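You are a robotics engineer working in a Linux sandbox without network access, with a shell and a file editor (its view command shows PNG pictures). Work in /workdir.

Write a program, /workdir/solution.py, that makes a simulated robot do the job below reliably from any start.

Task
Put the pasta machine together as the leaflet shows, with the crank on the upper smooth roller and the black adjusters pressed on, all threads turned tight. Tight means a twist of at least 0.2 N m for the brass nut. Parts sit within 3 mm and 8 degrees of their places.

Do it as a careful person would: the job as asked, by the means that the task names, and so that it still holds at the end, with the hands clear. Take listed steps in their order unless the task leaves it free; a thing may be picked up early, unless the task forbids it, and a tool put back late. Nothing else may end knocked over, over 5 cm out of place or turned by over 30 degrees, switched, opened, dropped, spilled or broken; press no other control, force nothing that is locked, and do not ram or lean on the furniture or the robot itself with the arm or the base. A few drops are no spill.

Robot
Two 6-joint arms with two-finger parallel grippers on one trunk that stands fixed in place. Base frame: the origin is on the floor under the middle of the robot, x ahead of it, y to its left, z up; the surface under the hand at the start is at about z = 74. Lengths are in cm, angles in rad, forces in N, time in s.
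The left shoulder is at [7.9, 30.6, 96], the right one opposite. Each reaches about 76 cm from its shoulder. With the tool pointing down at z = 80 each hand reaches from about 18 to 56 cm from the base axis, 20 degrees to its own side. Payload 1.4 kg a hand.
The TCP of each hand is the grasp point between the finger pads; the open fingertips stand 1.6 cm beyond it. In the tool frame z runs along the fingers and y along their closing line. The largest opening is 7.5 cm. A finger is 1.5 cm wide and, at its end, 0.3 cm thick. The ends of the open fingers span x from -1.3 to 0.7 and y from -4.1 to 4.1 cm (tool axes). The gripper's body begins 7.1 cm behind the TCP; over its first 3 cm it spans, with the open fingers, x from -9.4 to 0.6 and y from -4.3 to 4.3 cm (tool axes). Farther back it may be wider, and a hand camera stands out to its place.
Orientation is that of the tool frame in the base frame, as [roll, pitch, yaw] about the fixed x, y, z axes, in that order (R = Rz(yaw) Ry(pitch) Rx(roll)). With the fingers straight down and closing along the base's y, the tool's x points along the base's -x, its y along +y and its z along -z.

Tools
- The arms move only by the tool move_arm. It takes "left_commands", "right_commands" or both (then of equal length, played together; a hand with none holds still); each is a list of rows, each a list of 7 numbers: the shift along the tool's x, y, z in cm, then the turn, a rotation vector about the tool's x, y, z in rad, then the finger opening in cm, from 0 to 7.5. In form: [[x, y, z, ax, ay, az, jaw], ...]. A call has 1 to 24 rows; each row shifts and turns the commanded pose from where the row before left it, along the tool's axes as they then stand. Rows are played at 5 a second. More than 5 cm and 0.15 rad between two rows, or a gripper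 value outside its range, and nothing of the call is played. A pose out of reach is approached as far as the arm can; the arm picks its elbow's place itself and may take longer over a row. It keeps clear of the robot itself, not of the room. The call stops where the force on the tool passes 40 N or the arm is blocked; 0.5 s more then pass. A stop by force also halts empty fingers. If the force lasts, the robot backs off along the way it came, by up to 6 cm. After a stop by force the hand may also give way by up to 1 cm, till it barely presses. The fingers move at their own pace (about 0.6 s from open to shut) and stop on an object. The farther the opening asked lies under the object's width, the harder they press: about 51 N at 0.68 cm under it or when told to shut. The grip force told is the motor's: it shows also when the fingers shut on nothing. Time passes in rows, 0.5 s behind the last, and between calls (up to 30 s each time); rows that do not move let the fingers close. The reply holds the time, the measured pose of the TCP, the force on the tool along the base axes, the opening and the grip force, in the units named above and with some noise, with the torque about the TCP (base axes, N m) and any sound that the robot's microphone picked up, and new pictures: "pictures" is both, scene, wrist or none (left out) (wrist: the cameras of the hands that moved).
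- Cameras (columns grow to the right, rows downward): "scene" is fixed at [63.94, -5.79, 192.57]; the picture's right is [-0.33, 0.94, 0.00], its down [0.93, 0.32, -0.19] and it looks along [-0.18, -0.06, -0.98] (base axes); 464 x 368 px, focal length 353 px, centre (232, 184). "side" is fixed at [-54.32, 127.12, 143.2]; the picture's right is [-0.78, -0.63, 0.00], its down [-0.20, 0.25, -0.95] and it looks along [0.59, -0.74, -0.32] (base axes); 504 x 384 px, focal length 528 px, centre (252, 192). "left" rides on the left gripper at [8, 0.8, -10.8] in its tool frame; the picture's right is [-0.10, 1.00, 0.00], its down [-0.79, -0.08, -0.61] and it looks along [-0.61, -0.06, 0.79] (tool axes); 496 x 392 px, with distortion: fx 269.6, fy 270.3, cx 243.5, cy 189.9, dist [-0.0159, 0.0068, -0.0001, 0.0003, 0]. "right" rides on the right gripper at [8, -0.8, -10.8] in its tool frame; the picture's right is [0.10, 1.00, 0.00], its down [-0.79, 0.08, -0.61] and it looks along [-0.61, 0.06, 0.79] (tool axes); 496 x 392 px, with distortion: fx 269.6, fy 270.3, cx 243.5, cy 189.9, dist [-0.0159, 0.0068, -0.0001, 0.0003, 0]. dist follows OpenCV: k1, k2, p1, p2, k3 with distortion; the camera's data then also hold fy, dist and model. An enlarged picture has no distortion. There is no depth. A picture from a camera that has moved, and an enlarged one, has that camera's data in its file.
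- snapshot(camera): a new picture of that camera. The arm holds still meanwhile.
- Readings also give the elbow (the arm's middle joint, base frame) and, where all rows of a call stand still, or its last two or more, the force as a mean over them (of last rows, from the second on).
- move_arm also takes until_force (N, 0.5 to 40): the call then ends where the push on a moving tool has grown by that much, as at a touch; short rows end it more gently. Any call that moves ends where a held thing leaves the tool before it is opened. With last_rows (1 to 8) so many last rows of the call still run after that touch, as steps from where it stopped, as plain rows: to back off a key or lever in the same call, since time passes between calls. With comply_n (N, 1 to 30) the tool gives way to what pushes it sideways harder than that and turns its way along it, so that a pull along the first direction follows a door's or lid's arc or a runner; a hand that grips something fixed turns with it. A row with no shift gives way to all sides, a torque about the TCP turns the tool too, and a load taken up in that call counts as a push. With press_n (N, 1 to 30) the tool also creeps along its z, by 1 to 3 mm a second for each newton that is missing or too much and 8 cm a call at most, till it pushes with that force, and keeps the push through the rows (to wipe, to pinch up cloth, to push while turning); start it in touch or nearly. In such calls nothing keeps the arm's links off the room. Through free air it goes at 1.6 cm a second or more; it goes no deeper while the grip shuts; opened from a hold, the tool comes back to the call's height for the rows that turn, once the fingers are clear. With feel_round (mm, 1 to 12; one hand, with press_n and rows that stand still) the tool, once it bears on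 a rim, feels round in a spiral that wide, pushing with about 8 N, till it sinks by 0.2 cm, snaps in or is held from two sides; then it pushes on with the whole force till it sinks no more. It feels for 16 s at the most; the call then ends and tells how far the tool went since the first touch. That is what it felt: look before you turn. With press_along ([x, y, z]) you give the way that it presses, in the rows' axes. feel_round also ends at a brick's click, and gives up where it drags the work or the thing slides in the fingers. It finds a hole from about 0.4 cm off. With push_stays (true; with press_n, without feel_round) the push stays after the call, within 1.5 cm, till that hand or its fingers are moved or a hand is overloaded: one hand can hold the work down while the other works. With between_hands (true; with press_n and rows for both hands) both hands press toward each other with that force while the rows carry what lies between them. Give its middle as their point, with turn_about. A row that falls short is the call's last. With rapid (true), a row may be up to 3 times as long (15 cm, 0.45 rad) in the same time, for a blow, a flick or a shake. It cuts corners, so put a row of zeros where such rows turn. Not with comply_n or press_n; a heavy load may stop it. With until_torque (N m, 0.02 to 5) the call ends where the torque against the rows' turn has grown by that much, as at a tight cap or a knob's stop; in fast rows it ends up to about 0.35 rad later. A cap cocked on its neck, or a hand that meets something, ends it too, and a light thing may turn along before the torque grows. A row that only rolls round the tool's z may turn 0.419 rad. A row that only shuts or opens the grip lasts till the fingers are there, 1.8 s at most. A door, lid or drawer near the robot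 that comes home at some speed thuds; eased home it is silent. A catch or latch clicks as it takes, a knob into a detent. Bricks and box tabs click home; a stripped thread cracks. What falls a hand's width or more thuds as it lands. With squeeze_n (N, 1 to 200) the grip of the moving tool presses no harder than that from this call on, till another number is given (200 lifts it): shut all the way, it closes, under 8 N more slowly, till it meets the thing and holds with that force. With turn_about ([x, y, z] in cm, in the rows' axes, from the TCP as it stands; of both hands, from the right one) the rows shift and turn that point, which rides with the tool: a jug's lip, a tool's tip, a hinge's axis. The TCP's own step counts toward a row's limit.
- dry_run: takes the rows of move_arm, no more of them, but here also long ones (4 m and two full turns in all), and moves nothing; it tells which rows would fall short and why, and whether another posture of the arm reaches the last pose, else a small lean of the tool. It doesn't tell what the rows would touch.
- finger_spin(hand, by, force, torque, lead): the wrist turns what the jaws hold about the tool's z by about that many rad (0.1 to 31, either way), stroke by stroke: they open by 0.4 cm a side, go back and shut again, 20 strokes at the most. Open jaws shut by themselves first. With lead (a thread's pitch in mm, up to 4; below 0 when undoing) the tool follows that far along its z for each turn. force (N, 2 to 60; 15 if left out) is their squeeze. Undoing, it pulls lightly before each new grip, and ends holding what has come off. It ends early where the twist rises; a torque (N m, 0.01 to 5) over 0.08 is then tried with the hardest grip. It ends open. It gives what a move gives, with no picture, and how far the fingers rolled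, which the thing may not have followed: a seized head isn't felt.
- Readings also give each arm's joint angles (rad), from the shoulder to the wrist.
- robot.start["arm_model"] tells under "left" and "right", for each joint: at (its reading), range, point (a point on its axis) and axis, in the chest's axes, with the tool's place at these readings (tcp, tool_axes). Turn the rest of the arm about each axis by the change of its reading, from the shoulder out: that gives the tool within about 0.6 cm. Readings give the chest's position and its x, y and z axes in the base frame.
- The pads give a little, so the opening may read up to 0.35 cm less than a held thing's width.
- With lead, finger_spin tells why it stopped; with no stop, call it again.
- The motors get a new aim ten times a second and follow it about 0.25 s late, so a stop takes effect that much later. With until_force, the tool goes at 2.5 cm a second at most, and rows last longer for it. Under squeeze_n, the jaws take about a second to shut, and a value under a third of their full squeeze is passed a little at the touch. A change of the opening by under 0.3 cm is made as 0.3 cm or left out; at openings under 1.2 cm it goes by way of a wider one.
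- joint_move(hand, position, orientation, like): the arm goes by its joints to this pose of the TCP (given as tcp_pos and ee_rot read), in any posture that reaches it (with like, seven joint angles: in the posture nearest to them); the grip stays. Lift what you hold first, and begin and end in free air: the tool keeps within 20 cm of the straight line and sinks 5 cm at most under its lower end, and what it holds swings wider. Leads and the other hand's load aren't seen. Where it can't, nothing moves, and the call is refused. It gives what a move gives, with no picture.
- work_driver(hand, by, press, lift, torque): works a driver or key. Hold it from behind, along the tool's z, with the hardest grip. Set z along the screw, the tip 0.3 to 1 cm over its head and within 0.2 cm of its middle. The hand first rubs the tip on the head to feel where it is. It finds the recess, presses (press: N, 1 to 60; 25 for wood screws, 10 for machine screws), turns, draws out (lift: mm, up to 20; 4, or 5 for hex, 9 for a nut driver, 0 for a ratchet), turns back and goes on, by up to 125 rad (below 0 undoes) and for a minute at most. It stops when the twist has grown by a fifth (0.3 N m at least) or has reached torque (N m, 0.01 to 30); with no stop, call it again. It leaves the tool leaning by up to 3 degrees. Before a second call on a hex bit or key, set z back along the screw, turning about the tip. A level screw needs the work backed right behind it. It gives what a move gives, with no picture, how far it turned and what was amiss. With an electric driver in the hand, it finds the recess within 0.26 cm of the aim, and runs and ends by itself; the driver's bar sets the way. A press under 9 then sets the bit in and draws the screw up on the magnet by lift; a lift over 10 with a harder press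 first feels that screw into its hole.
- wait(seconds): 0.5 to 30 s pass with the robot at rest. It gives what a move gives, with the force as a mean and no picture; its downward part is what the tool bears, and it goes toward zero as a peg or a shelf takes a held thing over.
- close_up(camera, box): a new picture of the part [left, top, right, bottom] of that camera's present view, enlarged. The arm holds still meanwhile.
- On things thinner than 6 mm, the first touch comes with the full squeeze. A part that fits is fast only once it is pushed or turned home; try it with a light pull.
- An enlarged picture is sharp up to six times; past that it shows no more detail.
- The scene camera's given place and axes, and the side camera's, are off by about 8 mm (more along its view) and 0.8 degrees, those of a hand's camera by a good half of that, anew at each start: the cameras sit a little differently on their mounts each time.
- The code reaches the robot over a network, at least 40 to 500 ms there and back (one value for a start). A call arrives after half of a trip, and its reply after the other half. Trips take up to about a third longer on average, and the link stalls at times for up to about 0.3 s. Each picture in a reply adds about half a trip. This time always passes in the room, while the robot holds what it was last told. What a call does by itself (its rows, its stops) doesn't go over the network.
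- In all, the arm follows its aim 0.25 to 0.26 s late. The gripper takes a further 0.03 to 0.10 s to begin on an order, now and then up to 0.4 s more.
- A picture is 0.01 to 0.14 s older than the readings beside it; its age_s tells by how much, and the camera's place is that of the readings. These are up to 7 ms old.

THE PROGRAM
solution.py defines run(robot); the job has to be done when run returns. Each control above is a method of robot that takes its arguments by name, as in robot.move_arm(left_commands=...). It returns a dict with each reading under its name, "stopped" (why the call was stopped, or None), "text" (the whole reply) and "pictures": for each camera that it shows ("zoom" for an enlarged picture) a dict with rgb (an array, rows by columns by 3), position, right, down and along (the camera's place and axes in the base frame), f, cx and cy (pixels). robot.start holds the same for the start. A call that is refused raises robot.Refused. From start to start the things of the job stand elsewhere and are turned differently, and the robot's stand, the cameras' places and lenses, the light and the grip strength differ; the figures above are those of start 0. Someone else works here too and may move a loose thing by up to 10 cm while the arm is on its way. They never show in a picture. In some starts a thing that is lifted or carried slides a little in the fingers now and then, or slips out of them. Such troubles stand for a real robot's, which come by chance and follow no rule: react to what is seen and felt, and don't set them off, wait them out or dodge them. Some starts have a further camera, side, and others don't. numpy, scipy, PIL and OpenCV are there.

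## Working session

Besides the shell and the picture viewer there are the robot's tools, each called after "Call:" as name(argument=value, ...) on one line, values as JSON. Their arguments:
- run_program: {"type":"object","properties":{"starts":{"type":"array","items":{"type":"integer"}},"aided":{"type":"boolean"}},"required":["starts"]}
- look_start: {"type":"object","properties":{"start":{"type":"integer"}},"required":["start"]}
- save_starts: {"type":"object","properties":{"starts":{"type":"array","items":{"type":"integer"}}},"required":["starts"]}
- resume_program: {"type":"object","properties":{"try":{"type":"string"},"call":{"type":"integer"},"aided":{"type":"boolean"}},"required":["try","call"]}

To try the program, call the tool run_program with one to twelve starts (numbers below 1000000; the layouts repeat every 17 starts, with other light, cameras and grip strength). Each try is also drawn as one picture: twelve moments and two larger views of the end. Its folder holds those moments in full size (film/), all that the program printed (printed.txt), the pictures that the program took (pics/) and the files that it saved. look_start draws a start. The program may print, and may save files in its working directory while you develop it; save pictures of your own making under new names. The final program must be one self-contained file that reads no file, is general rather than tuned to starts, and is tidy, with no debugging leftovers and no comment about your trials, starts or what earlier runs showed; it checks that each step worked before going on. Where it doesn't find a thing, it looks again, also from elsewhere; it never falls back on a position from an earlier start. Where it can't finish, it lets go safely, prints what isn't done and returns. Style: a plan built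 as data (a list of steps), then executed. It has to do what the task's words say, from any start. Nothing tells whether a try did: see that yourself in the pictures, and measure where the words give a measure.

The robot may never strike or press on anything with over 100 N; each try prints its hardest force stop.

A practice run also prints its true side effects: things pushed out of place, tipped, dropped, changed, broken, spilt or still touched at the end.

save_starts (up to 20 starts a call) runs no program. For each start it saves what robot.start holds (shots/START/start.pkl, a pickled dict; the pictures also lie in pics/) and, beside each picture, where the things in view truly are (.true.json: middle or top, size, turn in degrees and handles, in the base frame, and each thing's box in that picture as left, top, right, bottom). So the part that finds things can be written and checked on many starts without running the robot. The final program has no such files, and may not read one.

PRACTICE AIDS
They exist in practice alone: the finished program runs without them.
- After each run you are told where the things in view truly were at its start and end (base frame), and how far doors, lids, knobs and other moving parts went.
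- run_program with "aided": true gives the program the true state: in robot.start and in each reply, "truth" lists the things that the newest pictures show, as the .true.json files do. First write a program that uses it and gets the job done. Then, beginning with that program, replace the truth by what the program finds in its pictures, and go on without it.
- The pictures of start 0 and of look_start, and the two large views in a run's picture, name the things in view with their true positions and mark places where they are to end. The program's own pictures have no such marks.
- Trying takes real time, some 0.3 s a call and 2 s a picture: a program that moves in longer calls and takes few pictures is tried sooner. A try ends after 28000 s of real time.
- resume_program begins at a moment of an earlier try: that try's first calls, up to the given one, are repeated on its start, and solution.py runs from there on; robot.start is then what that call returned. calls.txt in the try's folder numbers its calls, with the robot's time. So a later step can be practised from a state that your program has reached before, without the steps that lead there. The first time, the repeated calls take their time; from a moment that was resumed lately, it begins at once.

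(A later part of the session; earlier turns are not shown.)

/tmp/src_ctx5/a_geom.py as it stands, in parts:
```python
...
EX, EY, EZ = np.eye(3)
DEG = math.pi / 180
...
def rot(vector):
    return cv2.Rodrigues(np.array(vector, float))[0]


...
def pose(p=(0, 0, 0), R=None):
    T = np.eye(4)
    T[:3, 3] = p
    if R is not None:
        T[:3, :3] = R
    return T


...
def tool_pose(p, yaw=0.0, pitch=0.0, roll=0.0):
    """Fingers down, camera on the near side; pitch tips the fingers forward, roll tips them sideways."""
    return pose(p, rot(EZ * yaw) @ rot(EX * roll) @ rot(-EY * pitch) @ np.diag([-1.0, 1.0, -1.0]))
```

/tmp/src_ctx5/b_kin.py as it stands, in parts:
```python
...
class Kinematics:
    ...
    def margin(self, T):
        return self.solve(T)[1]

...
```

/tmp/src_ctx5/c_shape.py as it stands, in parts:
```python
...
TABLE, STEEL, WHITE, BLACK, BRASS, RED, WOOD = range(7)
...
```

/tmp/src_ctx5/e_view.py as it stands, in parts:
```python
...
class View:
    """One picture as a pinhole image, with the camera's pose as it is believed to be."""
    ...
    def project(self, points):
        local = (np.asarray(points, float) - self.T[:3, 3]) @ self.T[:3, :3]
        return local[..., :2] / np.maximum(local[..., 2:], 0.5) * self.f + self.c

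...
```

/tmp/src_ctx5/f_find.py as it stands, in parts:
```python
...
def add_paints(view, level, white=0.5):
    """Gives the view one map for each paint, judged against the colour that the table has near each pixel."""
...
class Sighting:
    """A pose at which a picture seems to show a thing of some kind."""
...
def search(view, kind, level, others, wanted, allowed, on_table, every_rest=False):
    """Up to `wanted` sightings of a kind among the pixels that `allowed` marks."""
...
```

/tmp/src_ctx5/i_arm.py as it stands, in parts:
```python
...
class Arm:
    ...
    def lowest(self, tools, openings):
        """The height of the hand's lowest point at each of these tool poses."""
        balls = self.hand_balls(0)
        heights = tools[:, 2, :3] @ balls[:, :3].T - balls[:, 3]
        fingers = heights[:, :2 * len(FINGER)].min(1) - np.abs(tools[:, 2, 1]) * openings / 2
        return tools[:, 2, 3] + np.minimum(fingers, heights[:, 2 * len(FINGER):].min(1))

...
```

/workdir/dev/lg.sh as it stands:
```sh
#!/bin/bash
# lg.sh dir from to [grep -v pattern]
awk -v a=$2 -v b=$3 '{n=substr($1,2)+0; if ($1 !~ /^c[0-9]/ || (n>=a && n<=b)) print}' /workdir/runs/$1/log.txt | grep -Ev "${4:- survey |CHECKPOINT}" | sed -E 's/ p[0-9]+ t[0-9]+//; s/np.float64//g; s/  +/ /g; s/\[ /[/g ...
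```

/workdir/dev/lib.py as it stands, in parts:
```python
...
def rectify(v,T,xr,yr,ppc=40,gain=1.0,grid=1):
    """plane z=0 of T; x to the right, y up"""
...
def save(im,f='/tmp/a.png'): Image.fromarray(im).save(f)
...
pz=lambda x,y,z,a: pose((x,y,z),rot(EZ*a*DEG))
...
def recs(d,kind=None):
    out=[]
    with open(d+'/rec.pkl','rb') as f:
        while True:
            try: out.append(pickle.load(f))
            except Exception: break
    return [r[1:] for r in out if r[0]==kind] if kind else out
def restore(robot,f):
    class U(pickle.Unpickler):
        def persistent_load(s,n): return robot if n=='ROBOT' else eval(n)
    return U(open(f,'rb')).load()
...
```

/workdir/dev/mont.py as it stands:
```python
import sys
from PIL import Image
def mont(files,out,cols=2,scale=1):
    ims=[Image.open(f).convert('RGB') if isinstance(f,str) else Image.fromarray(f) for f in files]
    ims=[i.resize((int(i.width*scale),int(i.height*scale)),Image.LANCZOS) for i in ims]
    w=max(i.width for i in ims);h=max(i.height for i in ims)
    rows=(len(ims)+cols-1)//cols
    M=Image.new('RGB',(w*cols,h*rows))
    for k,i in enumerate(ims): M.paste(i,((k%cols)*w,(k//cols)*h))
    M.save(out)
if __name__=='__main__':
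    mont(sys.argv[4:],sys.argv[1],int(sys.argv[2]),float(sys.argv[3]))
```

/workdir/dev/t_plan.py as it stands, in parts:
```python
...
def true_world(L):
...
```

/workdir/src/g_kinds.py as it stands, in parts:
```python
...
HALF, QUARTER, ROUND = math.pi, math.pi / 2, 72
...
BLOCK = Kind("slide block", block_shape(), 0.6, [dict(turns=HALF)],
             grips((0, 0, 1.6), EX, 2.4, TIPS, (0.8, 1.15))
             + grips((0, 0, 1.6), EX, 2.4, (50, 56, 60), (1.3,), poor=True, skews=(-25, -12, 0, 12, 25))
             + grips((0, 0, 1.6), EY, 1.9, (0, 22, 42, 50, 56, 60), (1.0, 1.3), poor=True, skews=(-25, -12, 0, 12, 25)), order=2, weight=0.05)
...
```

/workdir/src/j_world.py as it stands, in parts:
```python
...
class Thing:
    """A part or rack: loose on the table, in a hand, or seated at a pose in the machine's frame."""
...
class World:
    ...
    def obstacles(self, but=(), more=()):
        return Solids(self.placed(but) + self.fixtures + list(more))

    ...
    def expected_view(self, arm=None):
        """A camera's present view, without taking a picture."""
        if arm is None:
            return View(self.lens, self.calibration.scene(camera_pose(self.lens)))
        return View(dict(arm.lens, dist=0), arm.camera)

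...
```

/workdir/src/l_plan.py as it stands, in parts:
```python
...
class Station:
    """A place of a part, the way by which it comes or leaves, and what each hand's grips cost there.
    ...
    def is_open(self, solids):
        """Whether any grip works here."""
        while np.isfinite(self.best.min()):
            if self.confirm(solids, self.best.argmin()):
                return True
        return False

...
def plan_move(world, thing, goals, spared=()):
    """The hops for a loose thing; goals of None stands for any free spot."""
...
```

View /tmp/m.png

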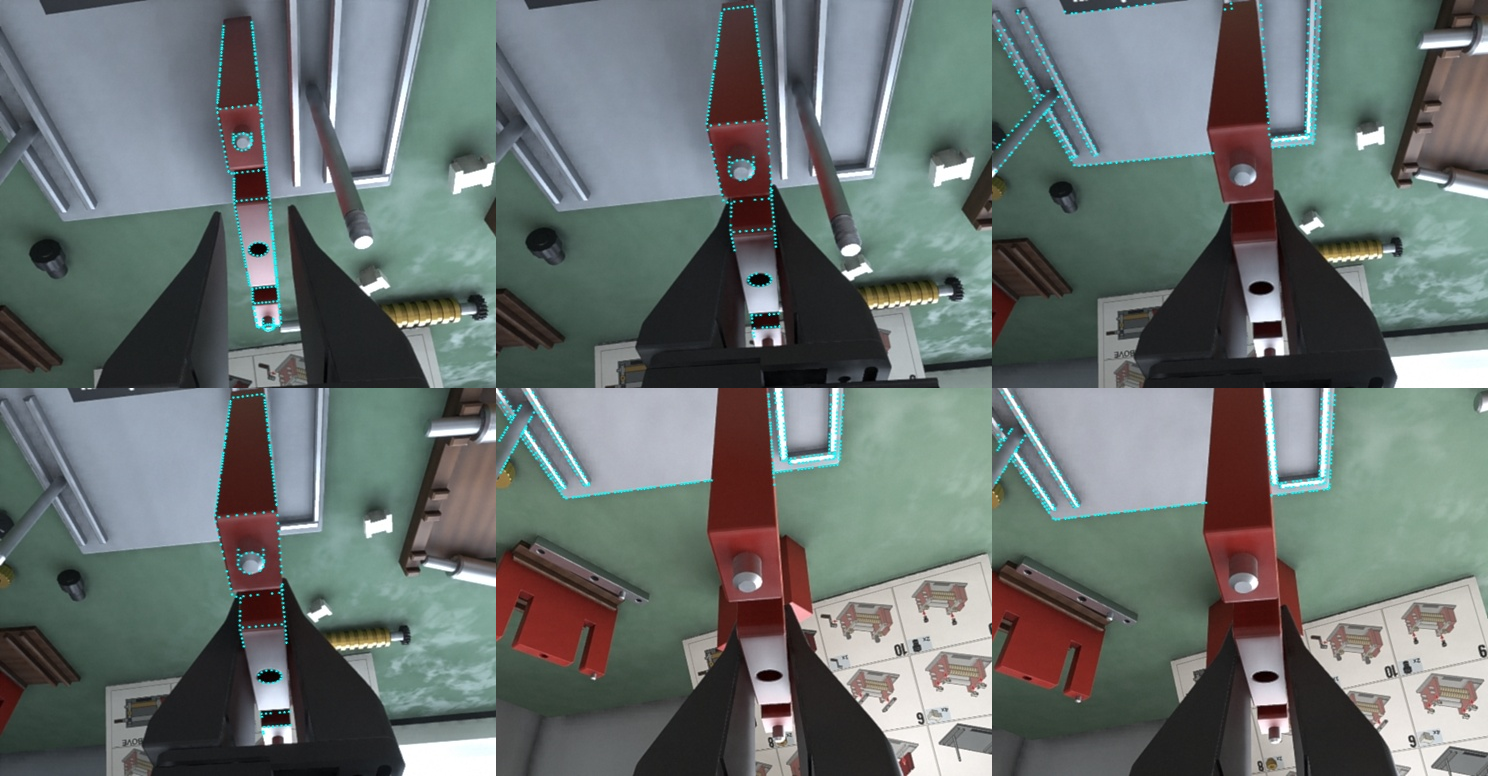

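```bash
cd /workdir; cat > /tmp/w.py <<'EOF'
import re,glob,collections,numpy as np
W=collections.defaultdict(list)
for f in glob.glob('runs/0[23]*/log.txt'):
    kind=None
    for l in open(f):
        m=re.search(r' held (.*?) support',l)
        if m: kind=m.group(1)
        m=re.search(r'move (\S+) \[.*-> \[(.*?)\] \[.*?\] \[(.*?)\]',l)
        if m and kind and m.group(1)[0]!='[':
            h=float(m.group(1)); z=float(m.group(2).split()[2]); fz=float(m.group(3).split(',')[2])
            if z-h<0.15 and h>0.9: W[kind].append(fz)
for k,v in W.items(): print(k,len(v),np.percentile(v,[15,50,85]).round(1))
EOF
python3 /tmp/w.py; dev/lg.sh 038_start40 134 167 " survey |CHECKPOINT|sight|held|touch" | cut -c1-150;  dev/lg.sh 038_start39 19 104 "CHECKPOINT|sight|held|touch" | grep -Ev "roller|rack|frame|bar" | cut -c1-170
```

```text
side frame 97 [-4.5 -3.9 -3.3]
top bar 2 [-0.5  0.1  0.6]
brass nut 2 [-1.  -0.4  0.2]
adjuster 5 [-1.3 -1.1 -0.4]
slide block 9 [-1.1 -0.4  0.1]
smooth roller 2 [-4.7 -4.4 -4. ]
ribbed roller 1 [-1.6 -1.6 -1.6]
c136 approach room [.18 2.95] [.95 .51] [.37 .42 13.29] [3.43 -.96 -1.94]
c137 move [12.3 10.8] [0. 0. 0.] .0 -> [.03 -.09 12.29] [.55 -.08 .12] [.0, -.9, 10.5]
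c139 move 13.0 [.01 -.01 0.] .0 -> [-.03 -.05 13.] [0. .15 .41] [-3.1, 1.4, -4.3]
c140 move [12.3 10.8] [.01 -.01 0.] .0 -> [-.09 .01 12.] [.39 .14 -.05] [-.9, -.7, 8.8]
c142 move 13.0 [.07 0. 0.] .0 -> [-.09 -.03 12.99] [-.3 .26 .54] [-2.8, 1.7, -4.4]
c143 move [12.3 10.8] [.07 0. 0.] .0 -> [.03 -.06 12.06] [.51 -.03 -.12] [-1.6, .6, 9.0]
c145 move 13.0 [.1 .15 0.] .0 -> [.08 -.07 12.82] [-.22 .22 -.16] [-2.8, 1.5, -4.1]
c146 move [12.3 10.8] [.1 .15 0.] .0 -> [-.02 .08 11.83] [-.22 .14 .03] [-.4, -.4, 10.0]
c148 move 13.0 [.02 .13 0.] .0 -> [-.09 -.06 12.87] [-.12 .23 -.02] [.1, .1, -4.7]
c149 move [12.3 10.8] [.02 .13 0.] .0 -> [-0. .03 11.85] [-.03 .19 .02] [-.2, 1.1, 9.9]
c150 move 13.0 [.17 .06 0.] .0 -> [.06 .07 13.12] [-.28 .06 .18] [-3.0, 1.5, -4.6]
c151 move [12.3 10.8] [.17 .06 0.] .0 -> [.1 -.01 11.85] [.05 .01 .15] [-.9, .2, 8.0]
c152 move 13.0 [.03 .22 0.] .0 -> [.02 .29 13.25] [.47 -.07 .2] [-2.8, 1.4, -5.0]
c153 move [12.3 10.8] [.03 .22 0.] .0 -> [-.11 .12 11.84] [-.03 -.11 -.05] [-.3, -.5, 8.7]
c155 move 13.0 [.01 -.01 0.] .0 -> [-.01 -.3 12.63] [-.69 .05 -.24] [.8, .1, -4.2]
c156 move [12.3 10.8] [.01 -.01 0.] .0 -> [-.05 -.26 11.82] [-.18 -.1 .19] [-1.3, .7, 9.4]
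c157 move 13.0 [.22 .24 0.] .0 -> [.25 .14 13.29] [-0. .06 -.2] [-2.8, 1.7, -4.4]
c158 move [12.3 10.8] [.22 .24 0.] .0 -> [.05 .29 10.78] [.01 .06 .15] [-.7, .4, -1.5]
c159 move 7.281707162570433 [0. 0. 0.] .0 -> [-.01 .23 7.32] [.2 -.01 -.08] [1.3, .4, -1.9]
c160 move 3.8150427293855005 [0. 0. 0.] .0 -> [.11 .19 3.99] [.55 .05 -.2] [.5, 1.4, -2.5]
c161 move 1.3199999999999998 [0. 0. 0.] .0 -> [.05 .15 1.37] [.18 -.17 .04] [-.4, .0, -1.3]
c162 move [.92 -.58] [0. 0. 0.] .0 -> [.14 .24 -.21] [.34 -.19 .04] [-.9, 1.4, 1.9]
c163 move -1.2 [.07 .12 0.] .0 -> [.2 .24 -.26] [.37 -.18 -.12] [-2.5, 1.3, 9.8]
c167 measure side frame support .82 seen 293 [-.01 -.01 -.01] [.2 .06 -.49]
c167 STEP fit the side frame at the crank end
c45 STEP bring the base within reach
c45 berth [41. -4.5 73.78] -90.0
c47 thing crank score .80 [-.16 -.04 -.14] turn .1 [37.64 -10.49 74.63]
c47 pick right crank off .22 .1 room .23 margin .84
c57 put crank [-.12 -.02 -.18]
c69 slide [41.68 -4.42 73.85] -92.61441117013595 [[6.0, .4, -.6], [4.3, .1, -3.3]]
c91 survey gear guard [([64.1, -4.6, 79.3], 165, (.88))]
c91 survey crank [([42.5, -43.2, 74.9], 120, (.67))]
c91 survey slide block [([53.5, -19.9, 74.8], 58, (.86)), ([34.2, -18.1, 74.8], 51, (.85)), ([66.4, 6.6, 74.8], 35, (.78)), ([60.9, 13.1, 74.8], 109, (.78))]
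c91 survey brass nut [([31.9, -41.5, 74.8], 0, (.94)), ([33.7, 5.4, 74.8], 0, (.91))]
c91 survey adjuster [([59.1, -49.7, 75.0], -100, (.82)), ([39.8, -52.3, 75.0], -150, (.76))]
c91 STEP gather the far parts
c104 TROUBLE the machine is not where it was 
```

```bash
cd /workdir; for s in 36 37 38 39 40 41; do echo == $s; grep " survey " runs/038_start$s/log.txt | head -12 | sed -E 's/^c[0-9]+ p[0-9]+ t[0-9]+ survey//; s/np.float64//g' | python3 -c "
import sys,re
for l in sys.stdin:
    n,r=l.split('[',1); r=eval('['+r); print(n.strip()[:9],' '.join('%.2f'%x[2] for x in r),end='; ')
print()"; done; grep " survey brass" runs/038_start39/log.txt | head -2; grep -n "leant" -B3 runs/038_start39/log.txt | cut -c1-200 | head -12
```

```text
== 36
gear guar 0.84; side fram 0.88 0.88; ribbed ro 0.72 0.68; smooth ro 0.82 0.64; top bar 0.93 0.89; crank 0.71; slide blo 0.80 0.80 0.78 0.72; brass nut 0.78; adjuster 0.77; roller ra 0.78; frame rac 0.69; bar rack 0.95; 
== 37
gear guar 0.67; side fram 0.87 0.86; ribbed ro 0.66 0.61; smooth ro 0.83 0.55; top bar 0.87 0.86; crank 0.75; slide blo 0.72 0.72 0.66 0.60; brass nut 0.86 0.80; adjuster 0.85 0.73; roller ra 0.76; frame rac 0.52; bar rack 0.70; 
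== 38
gear guar 0.78; side fram 0.88 0.84; ribbed ro 0.59 0.56; smooth ro 0.88 0.70; top bar 0.88 0.88; crank 0.77; slide blo 0.85 0.79 0.78 0.75; brass nut 0.91 0.88; adjuster 0.75 0.58; roller ra 0.88; frame rac 0.77; bar rack 0.83; 
== 39
gear guar 0.89; side fram 0.89 0.88; ribbed ro 0.56 0.54; smooth ro 0.73 0.71; top bar 0.83 0.81; crank 0.71; slide blo 0.83 0.82 0.81 0.80; brass nut 0.96; adjuster 0.80 0.78; roller ra 0.79; frame rac 0.74; bar rack 0.82; 
== 40
gear guar 0.86; side fram 0.84 0.67; ribbed ro 0.74 0.73; smooth ro 0.90 0.76; top bar 0.95 0.91; crank 0.78; slide blo 0.83 0.79 0.79 0.77; brass nut 0.82 0.81; adjuster 0.82 0.73; roller ra 0.61; frame rac 0.77; bar rack 0.92; 
== 41
gear guar 0.64; side fram 0.90 0.82; ribbed ro 0.84 0.70; smooth ro 0.73 0.71; top bar 0.90 0.74; crank 0.87; slide blo 0.89 0.86 0.85 0.85; brass nut 0.97 0.86; adjuster 0.74 0.71; roller ra 0.75; frame rac 0.77; bar rack 0.88; 
c16 p12 t10 survey brass nut [([33.0, -40.8, 75.0], 0, np.float64(0.96))]
c91 p41 t183 survey brass nut [([31.9, -41.5, 74.8], 0, np.float64(0.94)), ([33.7, 5.4, 74.8], 0, np.float64(0.91))]
78-c119 p57 t240 survey bar rack [([39.8, -28.9, 74.5], 55, np.float64(0.82))]
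79-c119 p57 t240 STEP fit the side frame at the guard end
80-c120 p58 t240 held side frame support 0.88 seen 166 [-0.05 -0.01  0.06] [0.42 0.08 0.38] width 1.39
81:c121 p58 t258 TEXT ['the right upper arm leant on something, up to 5 N'] None
82:c122 p58 t263 TEXT ['the right upper arm leant on something, up to 5 N'] None
--
120-c159 p87 t306 survey bar rack [([39.8, -28.9, 74.5], 55, np.float64(0.81))]
121-c159 p87 t306 STEP fit the side frame at the guard end
122-c160 p88 t306 held side frame support 0.89 seen 170 [-0.03  0.   -0.03] [-0.14 -0.35  0.03] width 1.39
123:c162 p88 t327 TEXT ['the right upper arm leant on something, up to 4 N'] None
```

```bash
cd /workdir/dev; python3 - <<'EOF'
from lib import *
for s,n in ((39,16),(36,None)):
    f=sorted(glob.glob(f'../runs/038_start{s}/view_*.pkl'),key=lambda f:int(f.split('_')[-1][:-4]))[0]
    d=pickle.load(open(f,'rb')); im=cv2.imdecode(d['rgb'],1); print(im.shape)
    h,w=im.shape[:2]; save(cv2.resize(im,(760,int(760*h/w)),interpolation=cv2.INTER_AREA),f'/tmp/s{s}.png')
for r in recs('../runs/038_start39','friction'):
    if r[0]=='right': print(r[1],r[-2])
EOF
python3 mont.py /tmp/m.png 2 1 /tmp/s39.png /tmp/s36.png
```

```text
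(1344, 1695, 3)
(1202, 1516, 3)
[-0.197 -0.272  1.963  1.354  1.588  0.021] 16
[ 0.507  0.738  1.059  1.032  1.445 -0.874] 16
[0.396 0.235 2.037 0.295 1.316 1.496] 22
[0.59  0.723 0.869 1.329 1.59  1.682] 6
[ 0.876  0.251  1.952  0.4    2.035 -0.579] 23
[ 0.213  0.883  0.84   1.274  1.004 -0.368] 14
[0.794 0.146 2.049 0.37  1.894 1.152] 13
[ 0.598  0.688  1.608  0.856  1.547 -1.082] 21
[ 0.602  0.726  1.655  0.766  1.553 -1.079] 5
[ 0.599  0.784  1.656  0.71   1.55  -1.08 ] 5
[ 0.601  0.723  1.637  0.785  1.552 -1.08 ] 6
[-0.436  0.685  1.717  0.756  1.567  0.607] 27
[-0.441  0.724  1.737  0.684  1.555  0.604] 4
[ 0.499  0.445  2.151 -0.257  1.925  0.351] 16
[ 0.461  0.613  2.014 -0.298  1.902  0.314] 7
[ 1.463 -0.389  2.043  1.402  1.55   0.005] 18
[ 0.     0.49   1.861  0.068  1.457 -0.133] 20
[ 0.009  0.565  1.798  0.045  1.456 -0.117] 5
[ 0.01   0.576  1.778  0.057  1.456 -0.117] 1
[ 0.008  0.567  1.802  0.055  1.449 -0.112] 1
[ 0.012  0.654  1.723  0.044  1.454 -0.112] 5
[ 0.015  0.599  1.686  0.136  1.452 -0.108] 6
[0.898 0.522 1.302 0.794 2.11  0.757] 16
[ 1.456 -0.384  2.021  1.375  1.546  0.002] 15
[0.879 0.528 1.299 0.798 2.1   0.744] 15
[-0.688 -0.272  1.962  1.356  1.546  0.002] 19
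[0.887 0.541 1.289 0.802 2.107 0.759] 19
[ 1.014 -0.36   2.011  1.383  1.545  0.005] 13
[0.88  0.541 1.284 0.807 2.1   0.757] 13
[-0.198 -0.276  1.964  1.359  1.548 -0.007] 16
[0.883 0.55  1.275 0.809 2.093 0.756] 16
[-0.286  0.733  1.501  0.213  1.351 -0.215] 21
[-0.276  0.757  1.534  0.143  1.351 -0.22 ] 4
[-0.179 -0.274  1.969  1.354  1.55   0.003] 13
```

View /tmp/m.png

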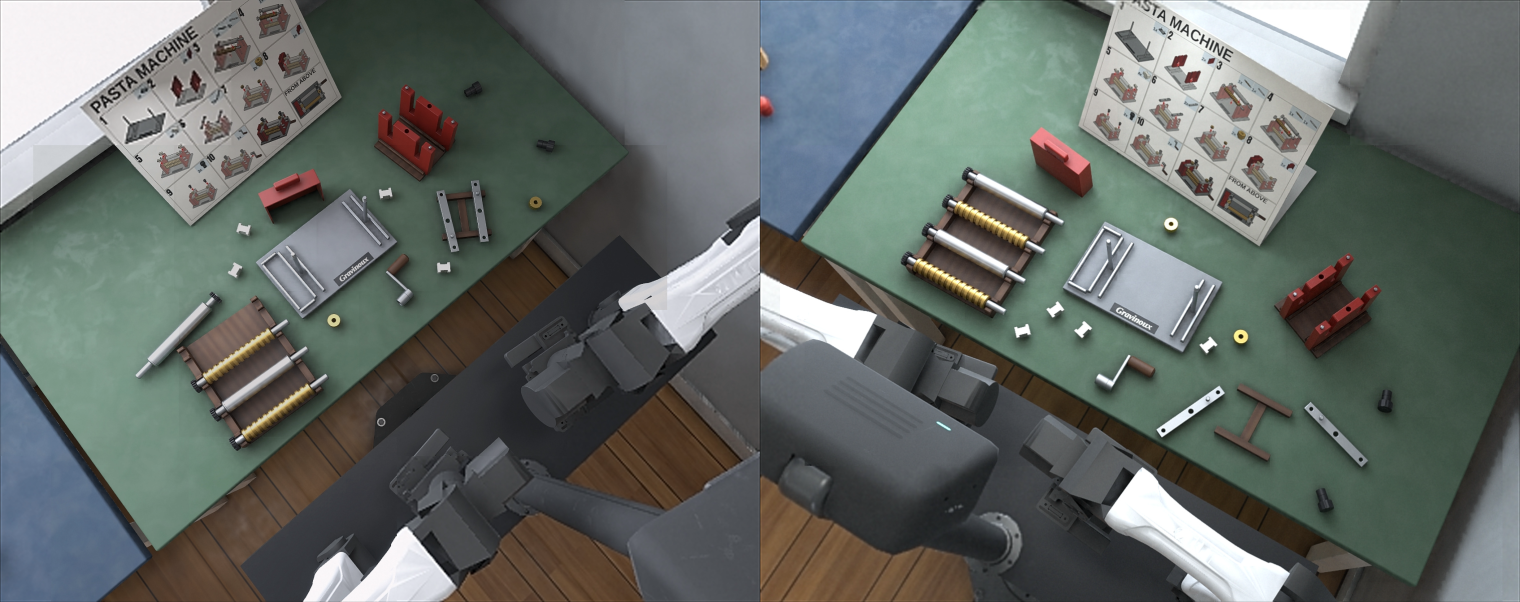

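```bash
cd /workdir/dev; cat >> lib.py <<'EOF'
def loadview(f,level=74):
    d=pickle.load(open(f,'rb')); v=View.__new__(View); v.__dict__.update(d); v.rgb=cv2.imdecode(d['rgb'],1); return add_paints(v,level)
def views(run): return sorted(glob.glob(f'/workdir/runs/{run}/view_*.pkl'),key=lambda f:int(f.split('_')[-1][:-4]))
EOF
python3 - <<'EOF'
from lib import *
ims=[]
for s,p in ((39,(39.5,5.9,75.5)),(36,(58.1,4,75.5)),(36,(40,-52,75)),(39,(33,-40.8,75.5))):
    v=loadview(views(f'038_start{s}')[0]); c=v.project(np.array(p)).astype(int); r=50
    sl=np.s_[c[1]-r:c[1]+r,c[0]-r:c[0]+r]
    row=[v.rgb[sl]]+[np.repeat(v.paints[k][sl][...,None],3,2) for k in (BRASS,BLACK,WHITE)]
    ims.append(cv2.resize(np.hstack(row),None,fx=2,fy=2))
save(np.vstack([np.hstack(ims[:2]),np.hstack(ims[2:])]))
exec(open('t_plan.py').read())
w=true_world(3); a=w.arms['left']; print(a.kin.limits.T, a.kin.root)
for z in (75.3,76,77):
  for roll in (0,30,60,90):
    out=[]
    for p in (40,45,50,55,60,65,70,75):
        R=tool_pose((0,0,0),0,p*DEG)[:3,:3]@rot(EZ*roll*DEG)
        rs=np.arange(50,80,.25); best=0
        for y in (-4,-2,0,2,4):
            T=np.array([pose(a.kin.root*(1,1,0)+(r,y,z),R) for r in rs]); m=a.kin.margin(T)
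            if (m>.02).any(): best=max(best,np.hypot(rs[m>.02].max(),y))
        out.append('%d:%.1f/%.1f'%(p,best,a.lowest(T[:1],np.array([2.5]))[0]-74))
    print(z,roll,*out)
EOF
sed -n 1,46p ../src/b_kin.py
```

```text
[[-2.583 -1.536  0.035 -1.536  0.035 -2.059]
 [ 3.019  2.059  3.054  1.536  3.107  2.059]] [ 5.99 30.   96.  ]
75.3 0 40:65.1/-0.3 45:67.0/-0.2 50:68.6/-0.2 55:70.1/-0.4 60:71.5/-1.7 65:72.6/-3.0 70:73.5/-4.2 75:74.1/-5.4
75.3 30 40:65.6/-0.7 45:67.4/-0.7 50:69.1/-0.7 55:70.5/-0.6 60:71.8/-0.6 65:72.9/-1.6 70:73.6/-2.8 75:74.1/-4.0
75.3 60 40:66.9/-0.9 45:68.6/-0.9 50:70.1/-0.9 55:71.4/-0.9 60:72.4/-0.9 65:73.4/-0.8 70:73.9/-0.7 75:74.4/-0.7
75.3 90 40:68.6/-0.9 45:70.1/-0.9 50:71.4/-0.9 55:72.4/-0.8 60:73.1/-0.8 65:73.9/-0.7 70:74.1/-0.9 75:74.4/-1.4
76 0 40:65.1/0.4 45:67.0/0.5 50:68.6/0.5 55:70.1/0.3 60:71.5/-1.0 65:72.6/-2.3 70:73.6/-3.5 75:74.3/-4.7
76 30 40:65.6/0.0 45:67.4/0.0 50:69.1/0.0 55:70.6/0.1 60:71.9/0.1 65:72.9/-0.9 70:73.8/-2.1 75:74.4/-3.3
76 60 40:66.9/-0.2 45:68.6/-0.2 50:70.1/-0.2 55:71.4/-0.2 60:72.6/-0.2 65:73.4/-0.1 70:74.1/-0.0 75:74.4/-0.0
76 90 40:68.6/-0.2 45:70.1/-0.2 50:71.4/-0.2 55:72.4/-0.1 60:73.4/-0.1 65:73.9/-0.0 70:74.4/-0.2 75:74.4/-0.7
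77 0 40:65.1/1.4 45:67.0/1.5 50:68.6/1.5 55:70.3/1.3 60:71.6/-0.0 65:72.8/-1.3 70:73.8/-2.5 75:74.5/-3.7
77 30 40:65.6/1.0 45:67.4/1.0 50:69.1/1.0 55:70.6/1.1 60:71.9/1.1 65:73.1/0.1 70:73.9/-1.1 75:74.6/-2.3
77 60 40:66.9/0.8 45:68.6/0.8 50:70.1/0.8 55:71.4/0.8 60:72.6/0.8 65:73.6/0.9 70:74.1/1.0 75:74.6/1.0
77 90 40:68.6/0.8 45:70.1/0.8 50:71.4/0.8 55:72.6/0.9 60:73.4/0.9 65:74.1/1.0 70:74.6/0.8 75:74.6/0.3
# ---------------------------------------------------------------- arm kinematics

class Kinematics:
    """Closed-form model of one arm: swivel, shoulder, elbow, wrist pitch, wrist roll, tool spin."""

    UPPER, FORE, FORE_BEND = 26.4, math.hypot(24.5, 6.0), math.atan2(24.5, 6.0)
    OUTSET, NECK, REACH, CRANK = 2.0, 7.4, 16.63, 4.4
    HOME = np.diag([-1.0, 1.0, -1.0])

    def __init__(self, start, hand):
        model = start["arm_model"][hand]
        chest = np.array(start["chest position"], float)
        self.root = np.array([model["point"][0][0], model["point"][0][1], model["point"][1][2]]) + chest
        self.side = -1.0 if hand == "left" else 1.0
        self.limits = np.array([model["range"][i] for i in (0, 1, 3, 4, 5, 6)])

    def solve(self, T):
        """Joint angles (n, 6), the margin to the nearest limit in rad, and elbow and wrist points."""
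        T = np.asarray(T).reshape(-1, 4, 4)
        R = T[:, :3, :3]
        centre = T[:, :3, 3] - self.REACH * R[:, :, 2] - self.CRANK * R[:, :, 0] - self.root
        swivel = np.arctan2(centre[:, 1], centre[:, 0])
        c, s = np.cos(swivel)[:, None], np.sin(swivel)[:, None]
        B = R @ self.HOME
        M0, M1, M2 = c * B[:, 0] + s * B[:, 1], c * B[:, 1] - s * B[:, 0], B[:, 2]
        pitch = np.arctan2(M0[:, 2], M2[:, 2])
        roll = -np.arcsin(np.clip(M1[:, 2], -1, 1))
        spin = np.arctan2(M1[:, 0], M1[:, 1])
        r = np.hypot(centre[:, 0], centre[:, 1]) - self.OUTSET + self.NECK * np.sin(pitch)
        z = centre[:, 2] + self.NECK * np.cos(pitch)
        span = np.hypot(r, z)
        cos = (span ** 2 - self.UPPER ** 2 - self.FORE ** 2) / (2 * self.UPPER * self.FORE)
        bend = np.arccos(np.clip(cos, -1, 1))
        shoulder = np.arctan2(r, z) - np.arctan2(self.FORE * np.sin(bend), self.UPPER + self.FORE * np.cos(bend))
        elbow = bend - self.FORE_BEND + math.pi / 2
        q = np.stack([self.side * swivel, shoulder, elbow, pitch - shoulder - elbow + math.pi,
                      math.pi / 2 - self.side * roll, -self.side * spin], 1)
        margin = np.minimum(q - self.limits[:, 0], self.limits[:, 1] - q).min(1)
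        margin = np.minimum(margin, np.where(cos < 1, bend - 0.25, -0.25 - (span - self.UPPER - self.FORE) / 10))
        out = np.concatenate([c, s, 0 * c], 1)
        joint = lambda radius, height: self.root + (radius[:, None] + self.OUTSET) * out + height[:, None] * EZ
        points = np.stack([joint(self.UPPER * np.sin(shoulder), self.UPPER * np.cos(shoulder)), joint(r, z),
                           centre + self.root], 1)
        return q, margin, points

    def margin(self, T):
```

View /tmp/a.png

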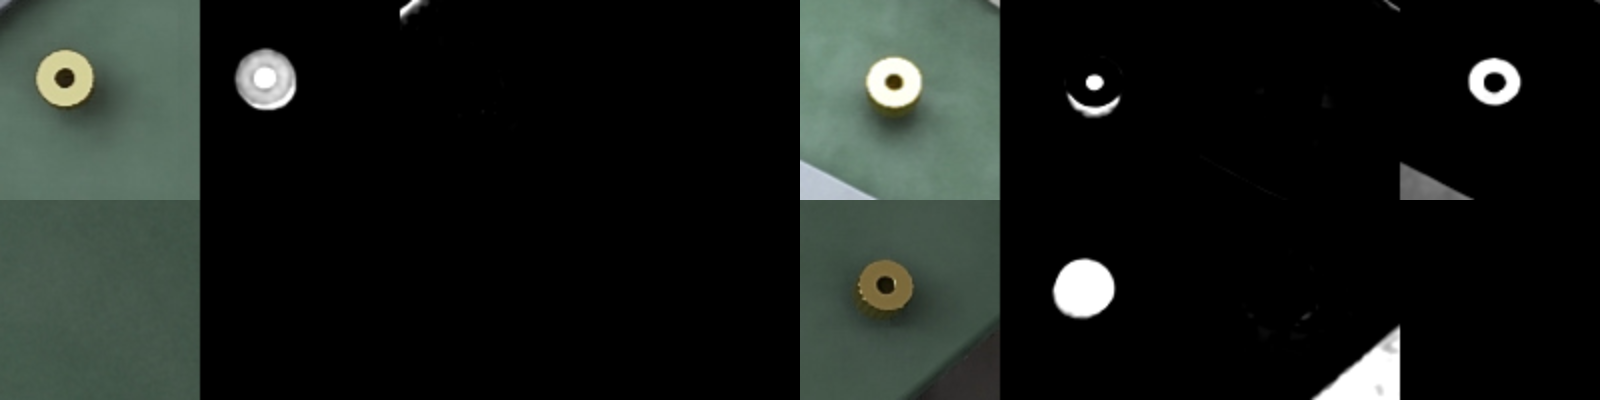

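```bash
cd /workdir/dev; cat t_survey.py; grep "survey slide" ../runs/038_start40/log.txt | tail -3 | cut -c1-200; ls ../runs/038_start40/state*; python3 - <<'EOF'
from lib import *
f=sorted(glob.glob('../runs/038_start40/state_*.pkl'),key=lambda f:int(f.split('_')[-1][:-4]))[-1]
w=restore(None,f); print(f,w.fixtures[1][1],w.fixtures[1][0].solid_list, w.outline)
t=Thing(Sighting(BLOCK,pz(72.2,38,w.level,-19),None,1))
s=Station(w,t,t.T); print(np.isfinite(s.costs).sum(), s.is_open(w.obstacles()), np.isfinite(s.costs).sum())
print(plan_move(w,t,None))
EOF
```

```text
from lib import *
cv2.setNumThreads(1)
LOG=[]
def trace(*a): LOG.append(a)
import lib; lib.trace=trace
class Fake:
    def __init__(s): s.start=start(0)
def offline_world(s):
    v=sview(s); w=World(Fake()); pic,_=pickle.load(open(glob.glob(f'/workdir/runs/01[12]_start{s}/tiles.pkl')[0],'rb'))
    w.lens=dict(pic,position=v.T[:3,3],right=v.T[:3,0],down=v.T[:3,1],along=v.T[:3,2]); w.overview=lambda: v
    for a in w.arms.values(): a.read=a.kin.solve(parking_poses(a)[0])[0][0]
    w.survey(); return w,v
if 'SS' in globals():
  out=pickle.load(open('data/found.pkl','rb'))
  for s in SS:
    t0=time.time(); LOG.clear(); w,v=offline_world(s); tr=truth(s); line='%d'%s; sc={a[1]:a[2] for a in LOG if a[0]=='survey'}
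    out[s]=[(t.kind.name,t.T,1) for t in w.things]
    for k,n in KIT.items():
        f=w.loose(k); line+=' |'+k.name.split()[-1][:3]+(' MISS' if len(f)<n else '')
        for x,y in zip(f,sc[k.name]):
            c=[t for t in tr if k.name in t['name']]; line+=' %02d'%(100*y[2])
            if c and k is not NUT:
                t=min(c,key=lambda t:np.linalg.norm(t['centre']-x.centre)); e=np.linalg.norm(t['centre']-x.centre); a=wrap((heading(x.T)-t['yaw']*DEG)*2*math.pi/k.rests[0].turns)*k.rests[0].turns/2/math.pi/DEG
                if (e>1.2 or abs(a)>5): line+='(%.1f,%.0f)'%(e,a)
    print(line,'%.0fs'%(time.time()-t0))
  pickle.dump(out,open('data/found.pkl','wb'))
c376 p132 t653 survey slide block [([70.8, 38.1, 75.0], 162, np.float64(0.8))]
c391 p144 t668 survey slide block [([70.8, 38.1, 75.0], 162, np.float64(0.8))]
c406 p156 t680 survey slide block [([70.8, 38.1, 75.0], 162, np.float64(0.8))]
../runs/038_start40/state_110.pkl
../runs/038_start40/state_167.pkl
../runs/038_start40/state_17.pkl
../runs/038_start40/state_189.pkl
../runs/038_start40/state_215.pkl
../runs/038_start40/state_233.pkl
../runs/038_start40/state_253.pkl
../runs/038_start40/state_269.pkl
../runs/038_start40/state_291.pkl
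../runs/038_start40/state_312.pkl
../runs/038_start40/state_346.pkl
../runs/038_start40/state_46.pkl
../runs/038_start40/state_78.pkl
../runs/038_start40/state_346.pkl [[ 0.933 -0.117  0.34  71.054]
 [ 0.11   0.993  0.04  18.394]
 [-0.342  0.     0.94  74.097]
 [ 0.     0.     0.     1.   ]] [(array([[ 1.   ,  0.   ,  0.   ,  3.   ],
       [ 0.   ,  1.   ,  0.   , -4.959],
       [ 0.   ,  0.   ,  1.   , 14.5  ],
       [ 0.   ,  0.   ,  0.   ,  1.   ]]), array([ 3.  , 26.31, 17.5 ]), False)] [[ 93.503  54.696]
 [ 76.842 -52.99 ]
 [ 75.527 -53.291]
 [ 53.253 -53.518]
 [ 39.58  -53.613]
 [ 27.832 -53.395]
 [ 27.657 -46.672]
 [ 26.817  -1.283]
 [ 26.47   66.279]
 [ 26.771  68.222]
 [ 28.575  68.481]
 [ 37.669  68.861]
 [ 49.573  68.974]]
30 False 0
None
```

```bash
cd /workdir/dev; python3 - <<'EOF'
from lib import *
w=restore(None,'../runs/038_start40/state_346.pkl')
v=loadview(views('038_start40')[-1]); v.T=w.expected_view().T
im=rectify(v,pose((0,0,74),rot(EZ*-QUARTER)),(-60,60),(20,100),ppc=11,grid=10)
save(im)
EOF
```

```text
(no output)
```

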